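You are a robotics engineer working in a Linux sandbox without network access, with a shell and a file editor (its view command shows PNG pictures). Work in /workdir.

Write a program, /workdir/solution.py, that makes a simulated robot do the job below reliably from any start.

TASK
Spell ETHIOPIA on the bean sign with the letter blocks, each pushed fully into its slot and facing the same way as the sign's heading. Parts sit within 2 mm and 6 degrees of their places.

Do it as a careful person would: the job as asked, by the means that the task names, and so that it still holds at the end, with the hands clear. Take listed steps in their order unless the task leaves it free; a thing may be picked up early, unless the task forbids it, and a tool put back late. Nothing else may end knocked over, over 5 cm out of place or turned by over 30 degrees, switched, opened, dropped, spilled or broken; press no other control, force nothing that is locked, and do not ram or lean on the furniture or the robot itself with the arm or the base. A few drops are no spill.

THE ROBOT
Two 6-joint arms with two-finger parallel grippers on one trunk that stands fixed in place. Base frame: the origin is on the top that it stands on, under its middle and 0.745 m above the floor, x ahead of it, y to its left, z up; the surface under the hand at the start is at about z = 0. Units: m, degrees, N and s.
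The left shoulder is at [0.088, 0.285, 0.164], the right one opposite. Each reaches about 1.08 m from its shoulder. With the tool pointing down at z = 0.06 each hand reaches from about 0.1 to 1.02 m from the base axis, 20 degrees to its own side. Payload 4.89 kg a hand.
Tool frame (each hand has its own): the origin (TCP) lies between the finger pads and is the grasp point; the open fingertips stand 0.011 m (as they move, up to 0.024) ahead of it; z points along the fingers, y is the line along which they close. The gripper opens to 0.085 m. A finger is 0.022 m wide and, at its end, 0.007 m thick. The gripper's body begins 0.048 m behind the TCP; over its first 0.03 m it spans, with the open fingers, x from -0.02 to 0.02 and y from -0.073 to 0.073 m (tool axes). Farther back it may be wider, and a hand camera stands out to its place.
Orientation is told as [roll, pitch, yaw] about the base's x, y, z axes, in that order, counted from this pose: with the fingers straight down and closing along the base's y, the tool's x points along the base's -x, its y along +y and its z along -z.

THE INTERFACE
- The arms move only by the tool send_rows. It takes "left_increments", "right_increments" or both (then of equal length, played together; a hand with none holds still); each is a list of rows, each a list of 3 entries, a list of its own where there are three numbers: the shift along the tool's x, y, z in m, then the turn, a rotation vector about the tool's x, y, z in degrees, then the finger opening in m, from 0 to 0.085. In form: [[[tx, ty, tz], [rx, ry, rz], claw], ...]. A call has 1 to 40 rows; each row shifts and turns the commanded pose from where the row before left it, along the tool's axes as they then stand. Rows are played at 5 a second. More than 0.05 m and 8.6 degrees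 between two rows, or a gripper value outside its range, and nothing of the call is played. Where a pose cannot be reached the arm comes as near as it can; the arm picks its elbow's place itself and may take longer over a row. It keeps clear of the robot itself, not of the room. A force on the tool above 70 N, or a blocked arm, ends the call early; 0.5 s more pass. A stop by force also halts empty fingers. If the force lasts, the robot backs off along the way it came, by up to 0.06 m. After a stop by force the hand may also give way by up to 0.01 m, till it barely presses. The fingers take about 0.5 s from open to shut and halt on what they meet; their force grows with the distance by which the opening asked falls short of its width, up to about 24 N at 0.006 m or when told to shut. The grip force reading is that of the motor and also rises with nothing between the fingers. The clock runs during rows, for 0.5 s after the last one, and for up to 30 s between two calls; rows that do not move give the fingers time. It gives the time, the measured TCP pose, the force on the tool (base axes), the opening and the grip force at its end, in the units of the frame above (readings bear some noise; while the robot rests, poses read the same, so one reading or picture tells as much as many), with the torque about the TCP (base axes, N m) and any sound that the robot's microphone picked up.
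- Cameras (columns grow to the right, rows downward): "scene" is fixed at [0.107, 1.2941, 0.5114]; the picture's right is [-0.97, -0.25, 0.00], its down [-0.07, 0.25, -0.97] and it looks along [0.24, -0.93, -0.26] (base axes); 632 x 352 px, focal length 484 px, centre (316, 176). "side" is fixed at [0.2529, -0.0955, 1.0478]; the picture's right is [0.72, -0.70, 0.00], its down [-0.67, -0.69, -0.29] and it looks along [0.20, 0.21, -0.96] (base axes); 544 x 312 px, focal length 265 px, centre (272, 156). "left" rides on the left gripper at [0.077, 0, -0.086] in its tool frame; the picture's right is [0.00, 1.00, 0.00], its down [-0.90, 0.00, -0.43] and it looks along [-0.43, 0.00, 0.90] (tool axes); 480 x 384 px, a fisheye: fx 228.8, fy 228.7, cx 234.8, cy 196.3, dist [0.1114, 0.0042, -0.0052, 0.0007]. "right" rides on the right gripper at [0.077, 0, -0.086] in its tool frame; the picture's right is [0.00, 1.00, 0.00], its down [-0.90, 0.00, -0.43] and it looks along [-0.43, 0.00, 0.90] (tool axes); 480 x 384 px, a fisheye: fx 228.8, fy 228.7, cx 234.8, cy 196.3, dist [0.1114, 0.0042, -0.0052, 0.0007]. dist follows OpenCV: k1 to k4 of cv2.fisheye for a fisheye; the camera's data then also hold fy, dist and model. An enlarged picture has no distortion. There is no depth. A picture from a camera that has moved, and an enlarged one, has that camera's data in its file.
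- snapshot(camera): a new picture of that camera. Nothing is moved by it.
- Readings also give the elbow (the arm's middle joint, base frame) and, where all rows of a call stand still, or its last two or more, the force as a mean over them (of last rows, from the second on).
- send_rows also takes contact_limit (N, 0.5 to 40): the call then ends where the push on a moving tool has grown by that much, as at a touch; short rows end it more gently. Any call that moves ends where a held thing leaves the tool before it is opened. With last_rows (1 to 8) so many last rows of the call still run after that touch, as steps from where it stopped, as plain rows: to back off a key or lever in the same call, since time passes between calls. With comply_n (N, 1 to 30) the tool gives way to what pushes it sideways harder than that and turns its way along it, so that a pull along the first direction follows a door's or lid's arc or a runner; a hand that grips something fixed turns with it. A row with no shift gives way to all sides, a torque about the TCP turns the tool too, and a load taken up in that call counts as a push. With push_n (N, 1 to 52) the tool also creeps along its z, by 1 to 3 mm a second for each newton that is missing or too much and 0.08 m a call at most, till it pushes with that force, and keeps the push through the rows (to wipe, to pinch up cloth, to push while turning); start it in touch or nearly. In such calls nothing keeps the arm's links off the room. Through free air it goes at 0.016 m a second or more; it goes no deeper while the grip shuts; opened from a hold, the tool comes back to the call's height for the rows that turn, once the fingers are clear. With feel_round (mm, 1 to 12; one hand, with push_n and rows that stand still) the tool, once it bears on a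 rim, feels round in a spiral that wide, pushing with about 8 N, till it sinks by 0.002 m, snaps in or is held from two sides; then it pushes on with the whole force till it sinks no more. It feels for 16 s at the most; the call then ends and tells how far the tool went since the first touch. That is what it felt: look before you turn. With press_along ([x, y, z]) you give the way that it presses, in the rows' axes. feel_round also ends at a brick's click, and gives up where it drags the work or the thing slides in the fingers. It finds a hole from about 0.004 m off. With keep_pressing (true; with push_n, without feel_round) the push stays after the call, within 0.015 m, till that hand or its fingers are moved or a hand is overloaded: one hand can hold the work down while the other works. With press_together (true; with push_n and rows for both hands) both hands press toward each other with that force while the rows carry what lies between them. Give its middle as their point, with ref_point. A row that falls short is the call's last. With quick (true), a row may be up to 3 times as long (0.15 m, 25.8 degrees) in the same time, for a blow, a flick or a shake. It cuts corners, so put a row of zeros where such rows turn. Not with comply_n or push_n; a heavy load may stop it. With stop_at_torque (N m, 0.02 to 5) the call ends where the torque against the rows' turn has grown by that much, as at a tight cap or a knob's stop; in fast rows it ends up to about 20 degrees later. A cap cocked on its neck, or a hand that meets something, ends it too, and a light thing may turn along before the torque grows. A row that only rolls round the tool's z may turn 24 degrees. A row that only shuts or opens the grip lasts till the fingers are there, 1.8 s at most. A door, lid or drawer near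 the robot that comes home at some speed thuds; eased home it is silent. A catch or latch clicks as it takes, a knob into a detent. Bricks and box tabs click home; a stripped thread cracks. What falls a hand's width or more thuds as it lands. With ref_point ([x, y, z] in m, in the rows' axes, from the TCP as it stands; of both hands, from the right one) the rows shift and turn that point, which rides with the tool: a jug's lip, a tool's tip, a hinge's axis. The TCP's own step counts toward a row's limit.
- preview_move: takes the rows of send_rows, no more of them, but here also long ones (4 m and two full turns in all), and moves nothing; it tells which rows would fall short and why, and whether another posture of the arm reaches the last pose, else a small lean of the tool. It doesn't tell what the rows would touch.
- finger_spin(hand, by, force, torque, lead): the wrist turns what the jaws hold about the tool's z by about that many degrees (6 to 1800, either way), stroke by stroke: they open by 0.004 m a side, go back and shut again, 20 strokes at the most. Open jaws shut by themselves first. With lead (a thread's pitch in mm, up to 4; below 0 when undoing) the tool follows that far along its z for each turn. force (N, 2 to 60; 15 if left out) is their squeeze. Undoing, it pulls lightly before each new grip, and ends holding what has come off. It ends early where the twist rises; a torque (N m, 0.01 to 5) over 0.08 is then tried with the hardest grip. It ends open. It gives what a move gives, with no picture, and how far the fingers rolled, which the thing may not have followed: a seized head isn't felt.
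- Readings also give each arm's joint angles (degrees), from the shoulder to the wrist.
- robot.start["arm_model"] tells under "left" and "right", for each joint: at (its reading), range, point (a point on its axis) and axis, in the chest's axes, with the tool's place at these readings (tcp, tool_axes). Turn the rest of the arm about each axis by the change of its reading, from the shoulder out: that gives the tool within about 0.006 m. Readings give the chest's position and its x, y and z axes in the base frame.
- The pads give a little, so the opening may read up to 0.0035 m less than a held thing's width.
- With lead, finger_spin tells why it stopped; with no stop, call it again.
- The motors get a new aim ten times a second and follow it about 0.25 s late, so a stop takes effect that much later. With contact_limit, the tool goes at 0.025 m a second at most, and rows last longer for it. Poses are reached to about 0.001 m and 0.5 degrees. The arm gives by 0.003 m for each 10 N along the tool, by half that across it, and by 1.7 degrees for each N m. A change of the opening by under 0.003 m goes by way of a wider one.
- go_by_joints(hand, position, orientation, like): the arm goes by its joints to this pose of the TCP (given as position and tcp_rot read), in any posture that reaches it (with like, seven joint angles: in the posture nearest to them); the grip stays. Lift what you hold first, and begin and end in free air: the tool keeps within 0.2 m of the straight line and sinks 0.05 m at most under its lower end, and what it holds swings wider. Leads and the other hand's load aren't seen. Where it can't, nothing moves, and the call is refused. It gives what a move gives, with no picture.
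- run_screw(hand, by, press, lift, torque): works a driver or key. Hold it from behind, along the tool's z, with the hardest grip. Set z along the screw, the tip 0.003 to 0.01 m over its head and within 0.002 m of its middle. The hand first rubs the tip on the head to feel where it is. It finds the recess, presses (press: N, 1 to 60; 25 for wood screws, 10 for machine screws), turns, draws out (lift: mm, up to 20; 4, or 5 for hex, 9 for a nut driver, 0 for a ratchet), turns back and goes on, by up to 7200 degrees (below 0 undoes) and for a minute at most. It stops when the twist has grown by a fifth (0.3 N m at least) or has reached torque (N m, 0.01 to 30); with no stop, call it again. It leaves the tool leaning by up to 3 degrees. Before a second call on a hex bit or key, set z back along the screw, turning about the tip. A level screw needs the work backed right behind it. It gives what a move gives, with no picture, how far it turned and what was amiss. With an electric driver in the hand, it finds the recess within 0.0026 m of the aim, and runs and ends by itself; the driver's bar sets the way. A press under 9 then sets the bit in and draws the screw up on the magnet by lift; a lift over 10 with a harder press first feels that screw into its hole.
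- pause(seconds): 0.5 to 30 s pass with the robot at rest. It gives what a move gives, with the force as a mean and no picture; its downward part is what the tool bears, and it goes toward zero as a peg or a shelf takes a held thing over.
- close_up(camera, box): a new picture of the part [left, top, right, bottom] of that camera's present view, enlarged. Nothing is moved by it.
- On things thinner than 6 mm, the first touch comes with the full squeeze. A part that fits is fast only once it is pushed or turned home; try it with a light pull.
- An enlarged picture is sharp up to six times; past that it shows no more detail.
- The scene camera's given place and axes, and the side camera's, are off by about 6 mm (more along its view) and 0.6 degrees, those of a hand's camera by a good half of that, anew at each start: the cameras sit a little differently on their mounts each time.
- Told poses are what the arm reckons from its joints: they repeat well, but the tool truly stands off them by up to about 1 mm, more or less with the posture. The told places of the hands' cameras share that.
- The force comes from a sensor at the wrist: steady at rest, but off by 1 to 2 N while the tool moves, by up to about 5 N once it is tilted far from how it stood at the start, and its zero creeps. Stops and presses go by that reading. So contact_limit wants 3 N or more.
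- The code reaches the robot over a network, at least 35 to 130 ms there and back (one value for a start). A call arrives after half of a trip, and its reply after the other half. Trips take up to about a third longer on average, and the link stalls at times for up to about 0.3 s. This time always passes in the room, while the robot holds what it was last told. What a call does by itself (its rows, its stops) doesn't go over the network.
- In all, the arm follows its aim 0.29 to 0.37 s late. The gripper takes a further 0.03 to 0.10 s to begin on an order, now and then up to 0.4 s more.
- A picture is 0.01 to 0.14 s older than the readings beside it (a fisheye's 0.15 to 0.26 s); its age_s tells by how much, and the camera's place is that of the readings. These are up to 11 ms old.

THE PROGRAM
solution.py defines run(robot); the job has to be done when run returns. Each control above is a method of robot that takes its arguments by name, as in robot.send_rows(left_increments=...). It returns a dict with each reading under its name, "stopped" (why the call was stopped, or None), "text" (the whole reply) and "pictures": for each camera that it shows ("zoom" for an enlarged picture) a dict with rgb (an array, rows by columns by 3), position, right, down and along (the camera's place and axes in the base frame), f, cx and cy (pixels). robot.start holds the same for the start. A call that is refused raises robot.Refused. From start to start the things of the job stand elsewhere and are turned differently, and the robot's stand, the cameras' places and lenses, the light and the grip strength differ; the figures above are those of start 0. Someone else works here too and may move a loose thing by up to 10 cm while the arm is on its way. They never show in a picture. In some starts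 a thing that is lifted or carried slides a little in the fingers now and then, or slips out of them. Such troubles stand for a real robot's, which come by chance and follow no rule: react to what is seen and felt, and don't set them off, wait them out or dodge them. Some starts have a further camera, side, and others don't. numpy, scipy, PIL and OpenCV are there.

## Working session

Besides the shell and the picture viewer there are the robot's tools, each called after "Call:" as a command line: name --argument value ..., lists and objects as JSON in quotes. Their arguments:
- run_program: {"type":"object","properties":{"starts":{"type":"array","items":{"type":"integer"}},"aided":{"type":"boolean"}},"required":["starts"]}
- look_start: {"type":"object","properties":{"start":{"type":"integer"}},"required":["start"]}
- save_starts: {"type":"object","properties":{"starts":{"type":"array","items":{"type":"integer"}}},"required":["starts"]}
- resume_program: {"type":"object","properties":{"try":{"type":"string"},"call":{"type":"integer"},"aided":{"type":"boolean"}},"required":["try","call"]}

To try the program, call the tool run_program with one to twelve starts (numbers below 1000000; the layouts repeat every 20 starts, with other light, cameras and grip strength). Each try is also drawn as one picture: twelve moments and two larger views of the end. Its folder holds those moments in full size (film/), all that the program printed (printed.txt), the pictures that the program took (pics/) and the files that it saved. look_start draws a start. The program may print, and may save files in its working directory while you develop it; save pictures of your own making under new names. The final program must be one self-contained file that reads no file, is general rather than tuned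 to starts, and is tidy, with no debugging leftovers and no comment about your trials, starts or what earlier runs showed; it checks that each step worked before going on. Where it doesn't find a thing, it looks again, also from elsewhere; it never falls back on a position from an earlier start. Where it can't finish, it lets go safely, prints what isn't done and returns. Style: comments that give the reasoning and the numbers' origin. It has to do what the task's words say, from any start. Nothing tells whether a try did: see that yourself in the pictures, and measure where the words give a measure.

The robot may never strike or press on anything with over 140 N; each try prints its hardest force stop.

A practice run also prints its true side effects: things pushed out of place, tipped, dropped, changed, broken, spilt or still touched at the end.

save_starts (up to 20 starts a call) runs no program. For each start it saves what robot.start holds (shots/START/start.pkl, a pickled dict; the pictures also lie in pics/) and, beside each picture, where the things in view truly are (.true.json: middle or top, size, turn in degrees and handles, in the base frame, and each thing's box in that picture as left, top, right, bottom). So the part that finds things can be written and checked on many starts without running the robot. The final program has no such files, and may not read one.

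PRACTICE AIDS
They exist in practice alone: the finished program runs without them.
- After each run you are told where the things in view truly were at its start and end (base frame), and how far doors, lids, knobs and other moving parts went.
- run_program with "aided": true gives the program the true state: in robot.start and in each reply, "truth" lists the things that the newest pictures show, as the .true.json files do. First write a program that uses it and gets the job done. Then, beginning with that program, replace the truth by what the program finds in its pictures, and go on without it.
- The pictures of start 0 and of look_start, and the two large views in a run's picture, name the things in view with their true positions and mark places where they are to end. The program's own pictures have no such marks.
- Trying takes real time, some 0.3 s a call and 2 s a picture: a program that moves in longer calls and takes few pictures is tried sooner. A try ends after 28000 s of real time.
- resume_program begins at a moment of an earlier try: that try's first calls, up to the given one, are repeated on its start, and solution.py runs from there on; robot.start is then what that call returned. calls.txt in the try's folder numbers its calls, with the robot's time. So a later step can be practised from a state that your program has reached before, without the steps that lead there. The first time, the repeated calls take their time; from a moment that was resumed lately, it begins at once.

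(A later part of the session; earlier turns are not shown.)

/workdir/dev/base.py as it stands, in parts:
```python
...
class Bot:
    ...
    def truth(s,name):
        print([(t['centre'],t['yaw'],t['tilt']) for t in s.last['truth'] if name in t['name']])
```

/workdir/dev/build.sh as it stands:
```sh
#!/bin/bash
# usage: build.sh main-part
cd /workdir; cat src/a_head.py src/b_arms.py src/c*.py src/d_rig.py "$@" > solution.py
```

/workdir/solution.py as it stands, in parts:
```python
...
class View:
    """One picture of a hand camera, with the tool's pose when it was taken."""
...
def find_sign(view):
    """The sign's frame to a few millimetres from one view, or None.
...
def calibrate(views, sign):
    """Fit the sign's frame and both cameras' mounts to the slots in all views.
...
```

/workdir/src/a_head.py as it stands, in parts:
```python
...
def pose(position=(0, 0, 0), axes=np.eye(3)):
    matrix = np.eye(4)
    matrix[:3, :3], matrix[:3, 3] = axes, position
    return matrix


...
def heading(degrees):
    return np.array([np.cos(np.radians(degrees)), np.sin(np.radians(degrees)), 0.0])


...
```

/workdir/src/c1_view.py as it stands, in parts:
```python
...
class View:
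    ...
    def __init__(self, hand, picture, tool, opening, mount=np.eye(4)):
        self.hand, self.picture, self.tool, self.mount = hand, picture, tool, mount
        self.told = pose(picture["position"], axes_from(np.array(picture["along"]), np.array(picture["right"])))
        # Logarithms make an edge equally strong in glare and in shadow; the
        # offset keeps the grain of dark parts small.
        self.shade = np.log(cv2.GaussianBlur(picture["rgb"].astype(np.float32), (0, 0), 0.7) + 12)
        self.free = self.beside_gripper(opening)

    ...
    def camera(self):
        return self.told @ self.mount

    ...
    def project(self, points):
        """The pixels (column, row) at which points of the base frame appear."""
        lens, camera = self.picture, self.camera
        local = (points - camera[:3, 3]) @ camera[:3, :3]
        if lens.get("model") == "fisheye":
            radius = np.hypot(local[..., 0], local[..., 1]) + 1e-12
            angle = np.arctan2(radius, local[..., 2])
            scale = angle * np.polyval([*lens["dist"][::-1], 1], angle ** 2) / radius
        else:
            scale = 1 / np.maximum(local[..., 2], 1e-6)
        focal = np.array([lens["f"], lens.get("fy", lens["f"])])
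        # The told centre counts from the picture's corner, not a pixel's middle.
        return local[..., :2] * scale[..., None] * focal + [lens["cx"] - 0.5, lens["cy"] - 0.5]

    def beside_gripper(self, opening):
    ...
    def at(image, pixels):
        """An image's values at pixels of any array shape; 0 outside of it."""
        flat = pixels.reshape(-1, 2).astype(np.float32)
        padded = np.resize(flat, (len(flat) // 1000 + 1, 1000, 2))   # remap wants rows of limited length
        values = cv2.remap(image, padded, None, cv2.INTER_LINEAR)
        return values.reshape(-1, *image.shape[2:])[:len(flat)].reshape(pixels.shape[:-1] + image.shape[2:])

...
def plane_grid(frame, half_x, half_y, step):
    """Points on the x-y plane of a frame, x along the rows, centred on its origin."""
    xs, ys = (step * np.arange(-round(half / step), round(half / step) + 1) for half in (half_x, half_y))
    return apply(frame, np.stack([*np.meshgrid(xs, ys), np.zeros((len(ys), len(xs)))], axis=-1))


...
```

Call:
run_program --starts '[21,22,23,25,26,27,29,30,31,32,34,36]' --aided true

```text
start 21: the program ran to its end; ended at 50 s after 34 calls; force stops 0; side effects: none; picture: runs/007_start21/film.png
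truly, at the start (base frame, m): letter e block middle [0.444, -0.076, 0.041], turned -116.0 degrees; letter t block middle [0.473, 0.068, 0.029], turned -11.0 degrees; letter h block middle [0.408, 0.322, 0.029], turned 50.0 degrees; letter i block middle [0.349, -0.182, 0.041], turned -63.0 degrees; letter o block middle [0.49, -0.196, 0.029], turned 127.0 degrees; letter p block middle [0.343, 0.192, 0.041], turned 48.0 degrees; letter i block middle [0.496, -0.236, 0.008], turned -67.0 degrees; letter a block middle [0.496, 0.213, 0.029], turned -99.0 degrees; letter l block middle [0.405, -0.278, 0.045], turned -90.0 degrees; letter k block middle [0.405, 0.136, 0.045], turned -90.0 degrees; letter c block middle [0.405, -0.186, 0.045], turned -90.0 degrees; letter n block middle [0.405, -0.002, 0.045], turned -90.0 degrees; green parts board middle [0.335, -0.025, 0.014], turned -90.0 degrees
truly, at the end (base frame, m): letter e block middle [0.444, -0.076, 0.041], turned -116.0 degrees; letter t block middle [0.473, 0.068, 0.029], turned -11.0 degrees; letter h block middle [0.408, 0.322, 0.029], turned 50.0 degrees; letter i block middle [0.349, -0.182, 0.041], turned -63.0 degrees; letter o block middle [0.49, -0.196, 0.029], turned 127.0 degrees; letter p block middle [0.343, 0.192, 0.041], turned 48.0 degrees; letter i block middle [0.496, -0.236, 0.008], turned -67.0 degrees; letter a block middle [0.496, 0.213, 0.029], turned -99.0 degrees; letter k block middle [0.405, 0.136, 0.045], turned -90.0 degrees; letter n block middle [0.405, -0.002, 0.045], turned -90.0 degrees; green parts board middle [0.335, -0.025, 0.014], turned -90.0 degrees; bean sign middle [0.275, -0.025, 0.035], turned -90.0 degrees
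t 50.2 real 95.40264534950256

start 22: the program ran to its end; ended at 51 s after 34 calls; force stops 0; side effects: none; picture: runs/007_start22/film.png
truly, at the start (base frame, m): letter e block middle [0.407, 0.247, 0.041], turned -52.0 degrees; letter t block middle [0.391, 0.068, 0.041], turned -88.0 degrees; letter h block middle [0.398, -0.109, 0.041], turned -65.0 degrees; letter i block middle [0.405, 0.178, 0.041], turned 45.0 degrees; letter o block middle [0.306, 0.147, 0.041], turned 3.0 degrees; letter p block middle [0.303, 0.009, 0.041], turned 36.0 degrees; letter i block middle [0.382, -0.248, 0.008], turned -135.0 degrees; letter a block middle [0.338, 0.395, 0.029], turned -99.0 degrees; letter k block middle [0.355, 0.236, 0.045], turned -90.0 degrees; letter n block middle [0.355, 0.098, 0.045], turned -90.0 degrees; letter l block middle [0.355, -0.178, 0.045], turned -90.0 degrees; letter c block middle [0.355, -0.086, 0.045], turned -90.0 degrees; green parts board middle [0.285, 0.075, 0.014], turned -90.0 degrees
truly, at the end (base frame, m): letter e block middle [0.407, 0.247, 0.041], turned -52.0 degrees; letter t block middle [0.391, 0.068, 0.041], turned -88.0 degrees; letter h block middle [0.398, -0.109, 0.041], turned -65.0 degrees; letter i block middle [0.405, 0.178, 0.041], turned 45.0 degrees; letter o block middle [0.306, 0.147, 0.041], turned 3.0 degrees; letter p block middle [0.303, 0.009, 0.041], turned 36.0 degrees; letter i block middle [0.382, -0.248, 0.008], turned -135.0 degrees; letter a block middle [0.338, 0.395, 0.029], turned -99.0 degrees; letter k block middle [0.355, 0.236, 0.045], turned -90.0 degrees; letter n block middle [0.355, 0.098, 0.045], turned -90.0 degrees; green parts board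 middle [0.285, 0.075, 0.014], turned -90.0 degrees; bean sign middle [0.225, 0.075, 0.035], turned -90.0 degrees
t 50.8 real 95.22317290306091

start 23: the program ran to its end; ended at 50 s after 34 calls; force stops 0; side effects: none; picture: runs/007_start23/film.png
truly, at the start (base frame, m): letter e block middle [0.395, -0.175, 0.008], turned 84.0 degrees; letter t block middle [0.264, -0.139, 0.041], turned -109.0 degrees; letter h block middle [0.404, -0.036, 0.029], turned 91.0 degrees; letter i block middle [0.424, 0.249, 0.018], turned -62.0 degrees; letter o block middle [0.401, 0.054, 0.029], turned -158.0 degrees; letter p block middle [0.267, 0.357, 0.041], turned 16.0 degrees; letter i block middle [0.35, -0.094, 0.041], turned 33.0 degrees; letter a block middle [0.274, 0.193, 0.041], turned -98.0 degrees; letter l block middle [0.305, -0.178, 0.045], turned -90.0 degrees; letter k block middle [0.305, 0.236, 0.045], turned -90.0 degrees; letter n block middle [0.305, 0.098, 0.045], turned -90.0 degrees; letter c block middle [0.305, -0.086, 0.045], turned -90.0 degrees
truly, at the end (base frame, m): letter e block middle [0.395, -0.175, 0.008], turned 84.0 degrees; letter t block middle [0.264, -0.139, 0.041], turned -109.0 degrees; letter h block middle [0.404, -0.036, 0.029], turned 91.0 degrees; letter i block middle [0.424, 0.249, 0.018], turned -62.0 degrees; letter o block middle [0.401, 0.054, 0.029], turned -158.0 degrees; letter p block middle [0.267, 0.357, 0.041], turned 16.0 degrees; letter i block middle [0.35, -0.094, 0.041], turned 33.0 degrees; letter a block middle [0.274, 0.193, 0.041], turned -98.0 degrees; letter k block middle [0.305, 0.236, 0.045], turned -90.0 degrees; letter n block middle [0.305, 0.098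, 0.045], turned -90.0 degrees; green parts board middle [0.235, 0.075, 0.014], turned -90.0 degrees; bean sign middle [0.175, 0.075, 0.035], turned -90.0 degrees
t 49.6 real 93.67007541656494

start 25: the program ran to its end; ended at 51 s after 34 calls; force stops 0; side effects: none; picture: runs/007_start25/film.png
truly, at the start (base frame, m): letter e block middle [0.268, 0.226, 0.041], turned -175.0 degrees; letter t block middle [0.259, 0.18, 0.041], turned 103.0 degrees; letter h block middle [0.261, 0.269, 0.041], turned 138.0 degrees; letter i block middle [0.352, -0.068, 0.041], turned -144.0 degrees; letter o block middle [0.39, -0.132, 0.029], turned 131.0 degrees; letter p block middle [0.254, -0.011, 0.041], turned -65.0 degrees; letter i block middle [0.345, 0.045, 0.041], turned 76.0 degrees; letter a block middle [0.38, 0.276, 0.029], turned -106.0 degrees; letter c block middle [0.305, -0.136, 0.045], turned -90.0 degrees; letter l block middle [0.305, -0.228, 0.045], turned -90.0 degrees; letter n block middle [0.305, 0.048, 0.045], turned -90.0 degrees; green parts board middle [0.235, 0.025, 0.014], turned -90.0 degrees; letter k block middle [0.305, 0.186, 0.045], turned -90.0 degrees
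truly, at the end (base frame, m): letter e block middle [0.268, 0.226, 0.041], turned -175.0 degrees; letter t block middle [0.259, 0.18, 0.041], turned 103.0 degrees; letter h block middle [0.261, 0.269, 0.041], turned 138.0 degrees; letter i block middle [0.352, -0.068, 0.041], turned -144.0 degrees; letter o block middle [0.39, -0.132, 0.029], turned 131.0 degrees; letter p block middle [0.254, -0.011, 0.041], turned -65.0 degrees; letter i block middle [0.345, 0.045, 0.041], turned 76.0 degrees; letter a block middle [0.38, 0.276, 0.029], turned -106.0 degrees; letter k block middle [0.305, 0.186, 0.045], turned -90.0 degrees; letter n block middle [0.305, 0.048, 0.045], turned -90.0 degrees; green parts board middle [0.235, 0.025, 0.014], turned -90.0 degrees; bean sign middle [0.175, 0.025, 0.035], turned -90.0 degrees
t 51.3 real 86.2593719959259

start 26: the program ran to its end; ended at 52 s after 34 calls; force stops 0; side effects: none; picture: runs/007_start26/film.png
truly, at the start (base frame, m): letter e block middle [0.494, 0.175, 0.029], turned 145.0 degrees; letter t block middle [0.492, -0.239, 0.008], turned 90.0 degrees; letter h block middle [0.355, 0.105, 0.041], turned -34.0 degrees; letter i block middle [0.446, -0.001, 0.041], turned 83.0 degrees; letter o block middle [0.351, -0.191, 0.041], turned -172.0 degrees; letter p block middle [0.321, 0.25, 0.041], turned 91.0 degrees; letter i block middle [0.492, -0.18, 0.029], turned 124.0 degrees; letter a block middle [0.494, 0.261, 0.029], turned -12.0 degrees; letter l block middle [0.405, -0.228, 0.045], turned -90.0 degrees; letter c block middle [0.405, -0.136, 0.045], turned -90.0 degrees; letter k block middle [0.405, 0.186, 0.045], turned -90.0 degrees; letter n block middle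 [0.405, 0.048, 0.045], turned -90.0 degrees; green parts board middle [0.335, 0.025, 0.014], turned -90.0 degrees; bean sign middle [0.275, 0.025, 0.035], turned -90.0 degrees
truly, at the end (base frame, m): letter e block middle [0.494, 0.175, 0.029], turned 145.0 degrees; letter t block middle [0.492, -0.239, 0.008], turned 90.0 degrees; letter h block middle [0.355, 0.105, 0.041], turned -34.0 degrees; letter i block middle [0.446, -0.001, 0.041], turned 83.0 degrees; letter o block middle [0.351, -0.191, 0.041], turned -172.0 degrees; letter p block middle [0.321, 0.25, 0.041], turned 91.0 degrees; letter i block middle [0.492, -0.18, 0.029], turned 124.0 degrees; letter a block middle [0.494, 0.261, 0.029], turned -12.0 degrees; letter k block middle [0.405, 0.186, 0.045], turned -90.0 degrees; letter n block middle [0.405, 0.048, 0.045], turned -90.0 degrees; green parts board middle [0.335, 0.025, 0.014], turned -90.0 degrees; bean sign middle [0.275, 0.025, 0.035], turned -90.0 degrees
t 51.6 real 88.36813879013062

start 27: the program ran to its end; ended at 52 s after 34 calls; force stops 0; side effects: none; picture: runs/007_start27/film.png
truly, at the start (base frame, m): letter e block middle [0.433, -0.187, 0.029], turned -125.0 degrees; letter t block middle [0.297, -0.078, 0.041], turned 77.0 degrees; letter h block middle [0.295, 0.214, 0.041], turned -178.0 degrees; letter i block middle [0.458, 0.191, 0.008], turned -99.0 degrees; letter o block middle [0.454, -0.056, 0.029], turned -56.0 degrees; letter p block middle [0.287, 0.361, 0.041], turned -162.0 degrees; letter i block middle [0.443, -0.11, 0.029], turned 104.0 degrees; letter a block middle [0.464, 0.066, 0.008], turned -97.0 degrees; letter k block middle [0.355, 0.236, 0.045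], turned -90.0 degrees; letter n block middle [0.355, 0.098, 0.045], turned -90.0 degrees; green parts board middle [0.285, 0.075, 0.014], turned -90.0 degrees; letter c block middle [0.355, -0.086, 0.045], turned -90.0 degrees; letter l block middle [0.355, -0.178, 0.045], turned -90.0 degrees; bean sign middle [0.225, 0.075, 0.035], turned -90.0 degrees
truly, at the end (base frame, m): letter e block middle [0.433, -0.187, 0.029], turned -125.0 degrees; letter t block middle [0.297, -0.078, 0.041], turned 77.0 degrees; letter h block middle [0.295, 0.214, 0.041], turned -178.0 degrees; letter i block middle [0.458, 0.191, 0.008], turned -99.0 degrees; letter o block middle [0.454, -0.056, 0.029], turned -56.0 degrees; letter p block middle [0.287, 0.361, 0.041], turned -162.0 degrees; letter i block middle [0.443, -0.11, 0.029], turned 104.0 degrees; letter a block middle [0.464, 0.066, 0.008], turned -97.0 degrees; letter k block middle [0.355, 0.236, 0.045], turned -90.0 degrees; letter n block middle [0.355, 0.098, 0.045], turned -90.0 degrees; green parts board middle [0.285, 0.075, 0.014], turned -90.0 degrees; bean sign middle [0.225, 0.075, 0.035], turned -90.0 degrees
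t 52.1 real 97.19809532165527

start 29: the program ran to its end; ended at 49 s after 34 calls; force stops 0; side effects: none; picture: runs/007_start29/film.png
truly, at the start (base frame, m): letter e block middle [0.479, 0.188, 0.029], turned -16.0 degrees; letter t block middle [0.357, 0.366, 0.041], turned -137.0 degrees; letter h block middle [0.504, 0.386, 0.029], turned 124.0 degrees; letter i block middle [0.527, 0.115, 0.008], turned -117.0 degrees; letter o block middle [0.36, 0.055, 0.041], turned 142.0 degrees; letter p block middle [0.41, 0.435, 0.029], turned 66.0 degrees; letter i block middle [0.365, 0.209, 0.041], turned -35.0 degrees; letter a block middle [0.345, 0.273, 0.041], turned -11.0 degrees; letter c block middle [0.405, -0.036, 0.045], turned -90.0 degrees; letter l block middle [0.405, -0.128, 0.045], turned -90.0 degrees; letter n block middle [0.405, 0.148, 0.045], turned -90.0 degrees; letter k block middle [0.405, 0.286, 0.045], turned -90.0 degrees; green parts board middle [0.335, 0.125, 0.014], turned -90.0 degrees; bean sign middle [0.275, 0.125, 0.035], turned -90.0 degrees
truly, at the end (base frame, m): letter e block middle [0.479, 0.188, 0.029], turned -16.0 degrees; letter t block middle [0.357, 0.366, 0.041], turned -137.0 degrees; letter h block middle [0.504, 0.386, 0.029], turned 124.0 degrees; letter i block middle [0.527, 0.115, 0.008], turned -117.0 degrees; letter o block middle [0.36, 0.055, 0.041], turned 142.0 degrees; letter p block middle [0.41, 0.435, 0.029], turned 66.0 degrees; letter i block middle [0.365, 0.209, 0.041], turned -35.0 degrees; letter a block middle [0.345, 0.273, 0.041], turned -11.0 degrees; letter k block middle [0.405, 0.286, 0.045], turned -90.0 degrees; letter n block middle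 [0.405, 0.148, 0.045], turned -90.0 degrees; green parts board middle [0.335, 0.125, 0.014], turned -90.0 degrees; bean sign middle [0.275, 0.125, 0.035], turned -90.0 degrees
t 49.3 real 96.2352831363678

start 30: the program ran to its end; ended at 50 s after 34 calls; force stops 0; side effects: none; picture: runs/007_start30/film.png
truly, at the start (base frame, m): letter e block middle [0.369, -0.002, 0.041], turned -64.0 degrees; letter t block middle [0.503, -0.193, 0.029], turned 125.0 degrees; letter h block middle [0.487, 0.192, 0.029], turned -98.0 degrees; letter i block middle [0.343, 0.31, 0.041], turned 176.0 degrees; letter o block middle [0.472, -0.017, 0.029], turned -41.0 degrees; letter p block middle [0.458, 0.356, 0.029], turned -156.0 degrees; letter i block middle [0.474, -0.124, 0.029], turned -108.0 degrees; letter a block middle [0.312, 0.256, 0.041], turned -34.0 degrees; letter l block middle [0.405, -0.228, 0.045], turned -90.0 degrees; letter c block middle [0.405, -0.136, 0.045], turned -90.0 degrees; letter k block middle [0.405, 0.186, 0.045], turned -90.0 degrees; letter n block middle [0.405, 0.048, 0.045], turned -90.0 degrees
truly, at the end (base frame, m): letter e block middle [0.369, -0.002, 0.041], turned -64.0 degrees; letter t block middle [0.503, -0.193, 0.029], turned 125.0 degrees; letter h block middle [0.487, 0.192, 0.029], turned -98.0 degrees; letter i block middle [0.343, 0.31, 0.041], turned 176.0 degrees; letter o block middle [0.472, -0.017, 0.029], turned -41.0 degrees; letter p block middle [0.458, 0.356, 0.029], turned -156.0 degrees; letter i block middle [0.474, -0.124, 0.029], turned -108.0 degrees; letter a block middle [0.312, 0.256, 0.041], turned -34.0 degrees; letter k block middle [0.405, 0.186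, 0.045], turned -90.0 degrees; letter n block middle [0.405, 0.048, 0.045], turned -90.0 degrees; green parts board middle [0.335, 0.025, 0.014], turned -90.0 degrees; bean sign middle [0.275, 0.025, 0.035], turned -90.0 degrees
t 50.2 real 93.11455225944519

start 31: the program ran to its end; ended at 52 s after 34 calls; force stops 0; side effects: none; picture: runs/007_start31/film.png
truly, at the start (base frame, m): letter e block middle [0.502, 0.212, 0.029], turned -99.0 degrees; letter t block middle [0.477, -0.069, 0.029], turned -168.0 degrees; letter h block middle [0.337, -0.108, 0.041], turned 85.0 degrees; letter i block middle [0.496, -0.166, 0.008], turned 53.0 degrees; letter o block middle [0.482, 0.093, 0.029], turned -70.0 degrees; letter p block middle [0.366, 0.348, 0.029], turned -112.0 degrees; letter i block middle [0.471, -0.216, 0.029], turned -88.0 degrees; letter a block middle [0.429, 0.35, 0.029], turned -133.0 degrees; letter l block middle [0.405, -0.228, 0.045], turned -90.0 degrees; letter c block middle [0.405, -0.136, 0.045], turned -90.0 degrees; letter k block middle [0.405, 0.186, 0.045], turned -90.0 degrees; letter n block middle [0.405, 0.048, 0.045], turned -90.0 degrees
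truly, at the end (base frame, m): letter e block middle [0.502, 0.212, 0.029], turned -99.0 degrees; letter t block middle [0.477, -0.069, 0.029], turned -168.0 degrees; letter h block middle [0.337, -0.108, 0.041], turned 85.0 degrees; letter i block middle [0.496, -0.166, 0.008], turned 53.0 degrees; letter o block middle [0.482, 0.093, 0.029], turned -70.0 degrees; letter p block middle [0.366, 0.348, 0.029], turned -112.0 degrees; letter i block middle [0.471, -0.216, 0.029], turned -88.0 degrees; letter a block middle [0.429, 0.35, 0.029], turned -133.0 degrees; letter k block middle [0.405, 0.186, 0.045], turned -90.0 degrees; letter n block middle [0.405, 0.048, 0.045], turned -90.0 degrees; green parts board middle [0.335, 0.025, 0.014], turned -90.0 degrees; bean sign middle [0.275, 0.025, 0.035], turned -90.0 degrees
t 52.3 real 94.99032282829285

start 32: the program ran to its end; ended at 52 s after 34 calls; force stops 0; side effects: none; picture: runs/007_start32/film.png
truly, at the start (base frame, m): letter e block middle [0.43, -0.113, 0.029], turned -149.0 degrees; letter t block middle [0.45, 0.135, 0.029], turned 158.0 degrees; letter h block middle [0.312, 0.074, 0.041], turned 75.0 degrees; letter i block middle [0.441, 0.314, 0.029], turned -128.0 degrees; letter o block middle [0.428, 0.077, 0.029], turned 70.0 degrees; letter p block middle [0.328, 0.406, 0.041], turned 71.0 degrees; letter i block middle [0.469, 0.052, 0.008], turned -79.0 degrees; letter a block middle [0.276, 0.389, 0.041], turned 38.0 degrees; letter l block middle [0.355, -0.128, 0.045], turned -90.0 degrees; letter k block middle [0.355, 0.286, 0.045], turned -90.0 degrees; letter c block middle [0.355, -0.036, 0.045], turned -90.0 degrees; letter n block middle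 [0.355, 0.148, 0.045], turned -90.0 degrees
truly, at the end (base frame, m): letter e block middle [0.43, -0.113, 0.029], turned -149.0 degrees; letter t block middle [0.45, 0.135, 0.029], turned 158.0 degrees; letter h block middle [0.312, 0.074, 0.041], turned 75.0 degrees; letter i block middle [0.441, 0.314, 0.029], turned -128.0 degrees; letter o block middle [0.428, 0.077, 0.029], turned 70.0 degrees; letter p block middle [0.328, 0.406, 0.041], turned 71.0 degrees; letter i block middle [0.469, 0.052, 0.008], turned -79.0 degrees; letter a block middle [0.276, 0.389, 0.041], turned 38.0 degrees; letter k block middle [0.355, 0.286, 0.045], turned -90.0 degrees; letter n block middle [0.355, 0.148, 0.045], turned -90.0 degrees; green parts board middle [0.285, 0.125, 0.014], turned -90.0 degrees; bean sign middle [0.225, 0.125, 0.035], turned -90.0 degrees
t 51.5 real 87.67740559577942

start 34: the program ran to its end; ended at 52 s after 34 calls; force stops 0; side effects: none; picture: runs/007_start34/film.png
truly, at the start (base frame, m): letter e block middle [0.476, 0.215, 0.029], turned 146.0 degrees; letter t block middle [0.492, 0.094, 0.029], turned 133.0 degrees; letter h block middle [0.499, 0.361, 0.008], turned 103.0 degrees; letter i block middle [0.45, -0.044, 0.041], turned -30.0 degrees; letter o block middle [0.442, -0.252, 0.008], turned -7.0 degrees; letter p block middle [0.341, 0.301, 0.041], turned -39.0 degrees; letter i block middle [0.337, -0.195, 0.041], turned 12.0 degrees; letter a block middle [0.449, 0.28, 0.041], turned -19.0 degrees; letter l block middle [0.405, -0.178, 0.045], turned -90.0 degrees; letter c block middle [0.405, -0.086, 0.045], turned -90.0 degrees; letter n block middle [0.405, 0.098, 0.045], turned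 -90.0 degrees; letter k block middle [0.405, 0.236, 0.045], turned -90.0 degrees; green parts board middle [0.335, 0.075, 0.014], turned -90.0 degrees; bean sign middle [0.275, 0.075, 0.035], turned -90.0 degrees
truly, at the end (base frame, m): letter e block middle [0.476, 0.215, 0.029], turned 146.0 degrees; letter t block middle [0.492, 0.094, 0.029], turned 133.0 degrees; letter h block middle [0.499, 0.361, 0.008], turned 103.0 degrees; letter i block middle [0.45, -0.044, 0.041], turned -30.0 degrees; letter o block middle [0.442, -0.252, 0.008], turned -7.0 degrees; letter p block middle [0.341, 0.301, 0.041], turned -39.0 degrees; letter i block middle [0.337, -0.195, 0.041], turned 12.0 degrees; letter a block middle [0.449, 0.28, 0.041], turned -19.0 degrees; letter k block middle [0.405, 0.236, 0.045], turned -90.0 degrees; letter n block middle [0.405, 0.098, 0.045], turned -90.0 degrees; green parts board middle [0.335, 0.075, 0.014], turned -90.0 degrees; bean sign middle [0.275, 0.075, 0.035], turned -90.0 degrees
t 51.8 real 86.25107789039612

start 36: the program ran to its end; ended at 53 s after 34 calls; force stops 0; side effects: none; picture: runs/007_start36/film.png
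truly, at the start (base frame, m): letter e block middle [0.343, 0.475, 0.008], turned 21.0 degrees; letter t block middle [0.444, 0.282, 0.029], turned 95.0 degrees; letter h block middle [0.433, 0.412, 0.029], turned -46.0 degrees; letter i block middle [0.407, 0.223, 0.041], turned 132.0 degrees; letter o block middle [0.469, -0.037, 0.018], turned 172.0 degrees; letter p block middle [0.279, 0.387, 0.041], turned 62.0 degrees; letter i block middle [0.291, -0.129, 0.041], turned 57.0 degrees; letter a block middle [0.444, 0.343, 0.029], turned 130.0 degrees; letter c block middle [0.355, -0.036, 0.045], turned -90.0 degrees; letter n block middle [0.355, 0.148, 0.045], turned -90.0 degrees; letter l block middle [0.355, -0.128, 0.045], turned -90.0 degrees; green parts board middle [0.285, 0.125, 0.014], turned -90.0 degrees; letter k block middle [0.355, 0.286, 0.045], turned -90.0 degrees; bean sign middle [0.225, 0.125, 0.035], turned -90.0 degrees
truly, at the end (base frame, m): letter e block middle [0.343, 0.475, 0.008], turned 21.0 degrees; letter t block middle [0.444, 0.282, 0.029], turned 95.0 degrees; letter h block middle [0.433, 0.412, 0.029], turned -46.0 degrees; letter i block middle [0.407, 0.223, 0.041], turned 132.0 degrees; letter o block middle [0.469, -0.037, 0.018], turned 172.0 degrees; letter p block middle [0.279, 0.387, 0.041], turned 62.0 degrees; letter i block middle [0.291, -0.129, 0.041], turned 57.0 degrees; letter a block middle [0.444, 0.343, 0.029], turned 130.0 degrees; letter k block middle [0.355, 0.286, 0.045], turned -90.0 degrees; letter n block middle [0.355, 0.148, 0.045], turned -90.0 degrees; green parts board middle [0.285, 0.125, 0.014], turned -90.0 degrees; bean sign middle [0.225, 0.125, 0.035], turned -90.0 degrees
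t 52.5 real 94.5891318321228
```

```bash
cd /workdir && cat > dev/data.py <<'E'
import sys,pickle,glob,os,re,numpy as np
sys.path.insert(0,'/workdir'); sys.path.insert(0,'/workdir/dev')
import solution as S, kin0
DIRS=sorted(glob.glob('/workdir/runs/005_*')+glob.glob('/workdir/runs/007_*'),key=lambda d:int(d.split('start')[1])%20)
def num(d): return int(d.split('start')[1])
def load(d):
    L=pickle.load(open(d+'/log.pkl','rb'))
    V=[S.View(h,p,T,0.085) for h,tag,p,T in L['log']]
    c=d+'/cal.pkl'
    if not os.path.exists(c):
        pickle.dump(S.calibrate(V,S.find_sign(V[0])),open(c,'wb'))
    sign,m=pickle.load(open(c,'rb'))
    for v in V: v.mount=m[v.hand]
    th=[t for t in kin0.truth(num(d)%20) if 'letter' in t['name']]
    return V,sign,th
if __name__=='__main__':
    for d in DIRS:
        V,s,th=load(d); print(num(d),len(th),s[:2,3].round(4),np.degrees(np.arctan2(s[1,0],s[0,0])).round(2))
E
python dev/data.py
```

```text
calib n 57 40 rms px 0.598 [-2.7  1.6 -5.   3.3 -1.4 -1.3 -2.7 -0.3  4.7  4.3  6.2  6. ]
0 12 [0.2759 0.0252] -90.12
calib n 57 50 rms px 0.454 [  1.5   2.9  -0.6   3.3 -10.1  -8.2   0.8   2.9   0.8   4.5  -2.3   2.2]
21 12 [ 0.2744 -0.0256] -90.02
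calib n 56 48 rms px 0.481 [-2.4 -3.4  3.  -4.   5.7  7.1  0.6 -3.9 -5.8 -1.3  2.9 -3.8]
22 12 [0.2239 0.0765] -90.05
calib n 55 51 rms px 0.412 [-1.1 -3.5  7.3 -4.2 -5.8  4.1 -1.9 -1.7  2.9 -2.5  1.9 -2.3]
23 12 [0.1749 0.0753] -90.04
calib n 56 51 rms px 0.454 [ 1.6 -4.8  2.3 -1.3 -0.6 -6.   0.6  0.6  6.2  8.1 -3.2 -2.4]
4 12 [0.1736 0.0738] -89.99
calib n 56 46 rms px 0.549 [-1.   4.2  0.5 -1.8 -6.2 -0.4 -0.3 -5.2 -1.9  0.7  9.3  3.6]
25 12 [0.1751 0.0242] -89.93
calib n 56 50 rms px 0.466 [ -0.4   1.6   1.3  -2.6   0.2   6.5  -0.8  -0.5   7.5   2.9 -10.1  -6.7]
26 12 [0.2743 0.026 ] -89.95
calib n 57 53 rms px 0.404 [ 0.3 -1.3  0.3 -0.8  0.9  4.4  4.6 -0.4 -4.1  5.7  2.7 13.3]
27 12 [0.2258 0.0757] -90.08
calib n 51 44 rms px 0.456 [ 1.8  3.9  4.9  7.3 -0.7  2.9  1.8  1.  -1.8  6.1  1.6  4.3]
8 12 [ 0.1254 -0.024 ] -90.28
calib n 56 55 rms px 0.379 [-0.  -0.5 -3.9  1.6 -4.9 -6.6  3.5  1.4  7.8 -9.1 -7.1 -8.5]
29 12 [0.2733 0.1243] -89.82
calib n 56 54 rms px 0.332 [-3.6  2.3 -0.2  3.1 -4.9 -1.7  3.3  0.6 -4.1  2.4 -3.9 -3. ]
30 12 [0.2735 0.0247] -89.94
calib n 56 53 rms px 0.369 [-4.4  1.  -1.1 -2.8  5.3  0.3  1.2 -0.5 -1.5 -1.3  0.1  2.9]
31 12 [0.2747 0.0258] -89.91
calib n 57 50 rms px 0.467 [ 2.4 -0.3 -0.5 -5.1 -3.1 -5.4 -1.4 -1.2  3.9 -2.   8.5 10. ]
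32 12 [0.2258 0.1249] -90.04
calib n 56 50 rms px 0.431 [ 0.5 -4.9  5.7  2.2 -9.7  1.7  2.   3.3  2.7 -0.2 -2.2 -1. ]
13 12 [ 0.2761 -0.0253] -90.01
calib n 58 56 rms px 0.358 [ 5.4  1.8 -0.3 -3.4 -1.5 -2.8  1.1 -1.  -5.2  2.2 -0.3 10. ]
34 12 [0.2757 0.0756] -90.01
calib n 58 49 rms px 0.432 [ 1.6 -0.1 -9.5  1.  -0.  -1.4  1.   2.  -2.5  8.5 -4.1 -1.4]
15 12 [ 0.2749 -0.0257] -89.99
calib n 56 54 rms px 0.37 [-2.   1.4  7.   5.  -2.1 -3.3  0.  -1.1 -1.6 -2.6  3.7  3.8]
36 12 [0.2255 0.1245] -89.98
calib n 57 53 rms px 0.396 [-1.6  1.5 -1.7 -1.7  1.5  0.1 -2.8  3.   0.6  5.8 -4.2 -0.2]
17 12 [0.1742 0.0243] -90.0
```

```bash
cd /workdir && cat > src/c3_blocks.py <<'E'
# --------------------------------------------------------------------------
# Finding the blocks
# --------------------------------------------------------------------------

# A block's frame: origin in the middle of its body, axes as the sign's when it
# is seated. So the letter is on the -y face and the tenon on the -z end.
BODY = np.array([0.018, 0.008, 0.023])                 # half sizes
TENON, TENON_AT = np.array([0.012, 0.004, 0.006]), np.array([0, 0, -0.029])
BEVEL = 0.0003                                         # rounded edges look this much smaller

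# How a block can rest: which of its axes is upright, and its top's height.
# Flat, on edge or on the tenon, on the table or the board; in the rack; in the sign.
RESTING = [(1, 0.016), (1, 0.028), (0, 0.036), (0, 0.048), (2, 0.058), (2, 0.070), (2, 0.074), (2, 0.103)]

EDGE_SIDES = np.array([np.insert(sides, axis, 0) for axis in range(3) for sides in itertools.product((-1, 1), repeat=2)])
EDGE_POINTS = (EDGE_SIDES[:, None] + (EDGE_SIDES == 0)[:, None] * np.linspace(-0.85, 0.85, 8)[:, None]) * (BODY - BEVEL)


def outline_score(views, poses, slack=0.0):
    """How well the body's edges at these poses lie on steps of colour: 0 to 1.

    A step counts half at 8 % of brightness, so that no single strong edge
    decides. With slack (m) an edge may lie that far from its step."""
    total, weight = 0, 4.0
    points = (poses[:, None, None, :3, :3] @ EDGE_POINTS[..., None])[..., 0] + poses[:, None, None, :3, 3]
    for view in views:
        eye = ((view.eye - poses[:, :3, 3])[:, None] @ poses[:, :3, :3])
        facing = (eye * EDGE_SIDES > BODY).any(axis=-1)
        pixels = view.project(points.astype(np.float32))
        along = pixels[:, :, -1:] - pixels[:, :, :1]
        scale = view.picture["f"] / np.linalg.norm(eye[0])
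        across = along[..., ::-1] * [1, -1] / (np.linalg.norm(along, axis=-1, keepdims=True) + 1e-6)
        across *= np.hypot(view.blur * 1.4, slack * scale)
        steps = view.at(view.shade, pixels + across) - view.at(view.shade, pixels - across)
        # Averaging over half an edge before taking the size cancels the grain.
        halves = (len(poses), 12, 2, 4)
        contrast = np.linalg.norm(steps.reshape(*halves, 3).mean(axis=3), axis=-1) / np.sqrt(3)
        seen = view.at(view.free, pixels).reshape(halves).min(axis=-1) * facing[..., None]
        total = total + (seen * contrast / (contrast + 0.08)).sum(axis=(1, 2))
        weight = weight + seen.sum(axis=(1, 2))
    return total / weight


def fit_block(views, guess, shifts, turns, axes=np.eye(3), rounds=8, samples=80):
    """The pose near a guess that fits the views best, and its score.

    It may be off by about these shifts (m) and turns (degrees) along and about
    the given axes. Each round samples round the best poses of the last."""
    random = np.random.default_rng(0)
    spread = np.r_[shifts, np.radians(turns)]
    mean, scatter = np.zeros(6), np.eye(6)

    def poses_at(numbers):
        moves = numbers * spread
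        poses = np.tile(guess, (len(moves), 1, 1))
        poses[:, :3, 3] += moves[:, :3] @ axes.T
        poses[:, :3, :3] = Rotation.from_rotvec(moves[:, 3:] @ axes.T).as_matrix() @ guess[:3, :3]
        return poses

    for _ in range(rounds):
        numbers = random.multivariate_normal(mean, scatter, samples)
        numbers[0] = mean
        slack = 0.6 * np.linalg.norm(np.sqrt(np.diag(scatter)) * spread * np.repeat([1, 0.015], 3))
        best = numbers[np.argsort(-outline_score(views, poses_at(numbers), slack))[:samples // 8]]
        scatter = 0.3 * scatter + 0.7 * (best - mean).T @ (best - mean) / len(best)
        mean = best.mean(axis=0)
    fitted = poses_at(mean[None])
    return fitted[0], outline_score(views, fitted)[0]


def best_views(views, point, count=7):
    """The nearest few of the views that show this point."""
    showing = [view for view in views if view.colours(point)[1]]
    return sorted(showing, key=lambda view: np.linalg.norm(view.eye - point) / view.picture["f"])[:count]


def resting_pose(upright, middle, angle):
    """A block with this axis upright and the longer of the others at this angle."""
    longer = 0 if upright == 2 else 2
    axes = np.zeros((3, 3))
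    axes[:, upright], axes[:, longer] = Z, heading(angle)
    third = 3 - upright - longer
    axes[:, third] = np.cross(axes[:, (third + 1) % 3], axes[:, (third + 2) % 3])
    return pose(middle, axes)


def edge_field(views, grid):
    """The views' mean edge direction on a plane, and where that plane is cream or grey.

    Directions are complex numbers with the angle doubled, so that it does not
    matter which side is the brighter. Only edges that truly lie on the plane
    fall together in all views."""
    field, pale, count = 0, 0, 0.5
    for view in views:
        colours, free = view.colours(grid)
        weight = free * np.exp(-np.sum((grid - view.eye)[..., :2] ** 2, axis=-1) / 0.3 ** 2)
        slope = (cv2.Sobel(colours, -1, 1, 0) + 1j * cv2.Sobel(colours, -1, 0, 1)) / 4
        field = field + weight * (slope ** 2).mean(axis=-1) / ((np.abs(slope) ** 2).mean(axis=-1) + 0.06 ** 2)
        pale = pale + weight * (np.abs(colours[..., 0] - colours[..., 1]) < 0.17)
        count = count + weight
    return field / count, pale / (count - 0.499)


def top_faces(views, area, half_size, resting):
    """Guesses at blocks in an area, from rectangles of edges at their tops' heights."""
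    step, guesses = 0.002, []
    for upright, height in resting:
        grid = plane_grid(pose([*area[:2], height]), *half_size, step).astype(np.float32)
        field, pale = edge_field(views, grid)
        short, long = np.sort(np.delete(BODY, upright)) / step
        angles, scores = np.arange(0, 180, 7.5), []
        for angle in angles:
            along, across = heading(angle)[:2], heading(angle + 90)[:2]
            aligned = np.real(field * np.exp(-2j * np.radians(angle))).astype(np.float32)
            sides = [cv2.filter2D(polarity * aligned, -1, line_kernel(side * middle, reach))
                     for polarity, middle, reach in ((1, long * along, short * across), (-1, short * across, long * along))
                     for side in (-1, 1)]
            scores.append(np.prod(np.maximum(sides, 0.01), axis=0) ** 0.25)
        score = np.max(scores, axis=0) * (cv2.blur(pale, (5, 5)) > 0.7)
        for row, column in np.argwhere((score > 0.15) & (score == ndimage.maximum_filter(score, 9))):
            angle = angles[np.argmax([each[row, column] for each in scores])]
            guesses.append((score[row, column], resting_pose(upright, grid[row, column] - BODY[upright] * Z, angle)))
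    return sorted(guesses, key=lambda guess: -guess[0])


def line_kernel(middle, reach):
    """A filter that averages along a line, given in pixels from its centre."""
    points = middle + np.linspace(-0.8, 0.8, 24)[:, None] * reach
    columns, rows = (np.maximum(1 - np.abs(np.arange(-16, 17) - points[:, [axis]]), 0) for axis in (0, 1))
    return np.float32(rows.T @ columns / len(points))
E
python - <<'E'
s=open('/workdir/src/c1_view.py').read()
s=s.replace('''        self.shade = np.log(cv2.GaussianBlur(picture["rgb"].astype(np.float32), (0, 0), 0.7) + 12)''','''        self.blur = 0.7 if picture.get("model") == "fisheye" else 1.5
        self.shade = np.log(cv2.GaussianBlur(picture["rgb"].astype(np.float32), (0, 0), self.blur) + 12)''')
s=s.replace('''        lens, camera = self.picture, self.camera
''','''        lens, camera = self.picture, self.camera.astype(points.dtype)
''')
s=s.replace('''            scale = angle * np.polyval([*lens["dist"][::-1], 1], angle ** 2) / radius''','''            scale = angle * np.polyval(np.array([*lens["dist"][::-1], 1], points.dtype), angle ** 2) / radius''')
s=s.replace('''        focal = np.array([lens["f"], lens.get("fy", lens["f"])])
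        # The told centre counts from the picture's corner, not a pixel's middle.
        return local[..., :2] * scale[..., None] * focal + [lens["cx"] - 0.5, lens["cy"] - 0.5]''','''        # The told centre counts from the picture's corner, not a pixel's middle.
        return np.stack([local[..., 0] * scale * lens["f"] + (lens["cx"] - 0.5),
                         local[..., 1] * scale * lens.get("fy", lens["f"]) + (lens["cy"] - 0.5)], axis=-1)''')
open('/workdir/src/c1_view.py','w').write(s)
E
dev/build.sh src/z_collect.py
cat > dev/t_det.py <<'E'
from data import *
import time
def true_pose(t):
    top=t['foot_top_z'][1]; h=round(top-t['foot_top_z'][0],3)
    return np.array(t['centre']),{0.058:2,0.036:0,0.016:1}[h],top
def match(B,th):
    best=None
    up=np.argmax(np.abs(B[2,:3]))
    for t in th:
        c,u,top=true_pose(t)
        for sgn in (1,-1):
            d=np.linalg.norm(B[:3,3]-sgn*0.006*B[:3,2]-c)
            if u==up and (best is None or d<best[0]): best=(d,t['name'][7],c)
    return best or (1,'?',None)
if __name__=='__main__':
  for d in [DIRS[int(a)] for a in sys.argv[1:]]:
    V,sign,th=load(d); t0=time.time()
    G=S.top_faces(V,sign[:3,3]+[0.1,0,0],(0.24,0.48),S.RESTING); t1=time.time()
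    out=[]
    for sc,B in G[:45]:
        F,s2=S.fit_block(S.best_views(V,B[:3,3]),B,[0.0015,0.0015,0],[0,0,4],rounds=5,samples=48)
        m=match(F,th); out.append(f"{sc:.2f}/{s2:.2f}:{m[1] if m[0]<0.0035 else '-'}{min(m[0]*1000,99):.1f}")
    print(num(d),len(G),round(t1-t0,1),round(time.time()-t1,1),' '.join(out))
E
cd dev && python t_det.py 0 5 15
```

```text
0 104 6.9 1.1 0.81/0.74:i1.9 0.80/0.68:n1.4 0.79/0.70:o2.0 0.75/0.71:k3.0 0.75/0.72:l1.2 0.73/0.71:c0.8 0.71/0.60:a3.2 0.71/0.65:h3.1 0.70/0.61:i1.0 0.67/0.61:-4.4 0.66/0.61:-4.1 0.63/0.66:p2.9 0.63/0.63:-4.0 0.63/0.63:-4.1 0.60/0.61:t2.2 0.58/0.67:-4.2 0.57/0.61:e0.4 0.53/0.60:-5.0 0.53/0.62:-4.3 0.39/0.47:-13.0 0.36/0.56:i1.7 0.35/0.47:-12.1 0.34/0.52:-99.0 0.34/0.51:-3.6 0.33/0.51:p3.2 0.32/0.50:-8.3 0.32/0.51:-12.3 0.32/0.43:-99.0 0.31/0.50:-99.0 0.31/0.45:-99.0 0.30/0.43:-99.0 0.29/0.46:-8.2 0.27/0.45:-99.0 0.27/0.42:-99.0 0.26/0.41:-10.2 0.26/0.43:-5.5 0.26/0.46:-99.0 0.25/0.45:-99.0 0.24/0.42:-99.0 0.24/0.41:-99.0 0.23/0.43:-99.0 0.23/0.50:-6.0 0.23/0.45:-11.8 0.23/0.46:-99.0 0.23/0.46:-18.8
25 178 7.2 1.1 0.83/0.74:k1.2 0.83/0.74:t1.3 0.79/0.71:n1.3 0.78/0.73:e1.5 0.77/0.70:c0.7 0.76/0.64:i1.1 0.75/0.70:l0.3 0.75/0.74:p0.9 0.72/0.65:-4.1 0.71/0.64:-4.1 0.71/0.65:-4.2 0.67/0.65:-4.1 0.65/0.63:i0.7 0.63/0.56:o1.3 0.63/0.61:h0.7 0.61/0.62:a1.6 0.56/0.65:-4.3 0.54/0.69:-4.0 0.50/0.56:-4.1 0.47/0.64:-4.5 0.47/0.58:-4.8 0.40/0.32:-99.0 0.38/0.54:-4.2 0.35/0.51:-99.0 0.34/0.47:-99.0 0.34/0.53:p1.5 0.33/0.56:t2.3 0.32/0.50:-18.6 0.32/0.50:-5.5 0.31/0.51:-99.0 0.30/0.50:-5.9 0.28/0.53:-99.0 0.28/0.44:-99.0 0.28/0.48:-5.2 0.26/0.51:-7.4 0.26/0.33:-99.0 0.26/0.43:-99.0 0.26/0.38:-99.0 0.26/0.45:-99.0 0.24/0.40:-99.0 0.24/0.51:-99.0 0.24/0.39:-99.0 0.24/0.48:-99.0 0.24/0.48:-10.3 0.24/0.42:-99.0
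15 119 7.2 1.1 0.85/0.76:k1.3 0.84/0.74:p0.7 0.81/0.73:c0.5 0.81/0.71:i0.8 0.79/0.73:n0.9 0.78/0.77:i0.4 0.76/0.70:l0.2 0.75/0.71:t0.5 0.74/0.65:e0.4 0.73/0.66:-4.2 0.73/0.65:-4.1 0.71/0.67:-4.0 0.69/0.67:o1.8 0.68/0.67:a2.3 0.67/0.64:-4.2 0.64/0.61:h0.9 0.61/0.65:-4.4 0.53/0.69:-4.0 0.52/0.62:-4.2 0.45/0.55:-4.1 0.44/0.60:-4.1 0.38/0.54:p0.5 0.35/0.48:-99.0 0.34/0.55:i1.6 0.33/0.47:-6.2 0.32/0.48:-13.9 0.32/0.50:-6.4 0.31/0.51:-7.7 0.28/0.45:-99.0 0.28/0.40:-11.0 0.28/0.45:-99.0 0.27/0.46:-18.2 0.27/0.44:-99.0 0.26/0.44:-15.9 0.26/0.47:-99.0 0.25/0.41:-99.0 0.25/0.47:-99.0 0.25/0.48:-99.0 0.25/0.48:-99.0 0.25/0.48:-7.5 0.24/0.42:-12.0 0.24/0.45:-10.7 0.24/0.47:-99.0 0.24/0.42:-16.2 0.23/0.40:-16.1
```

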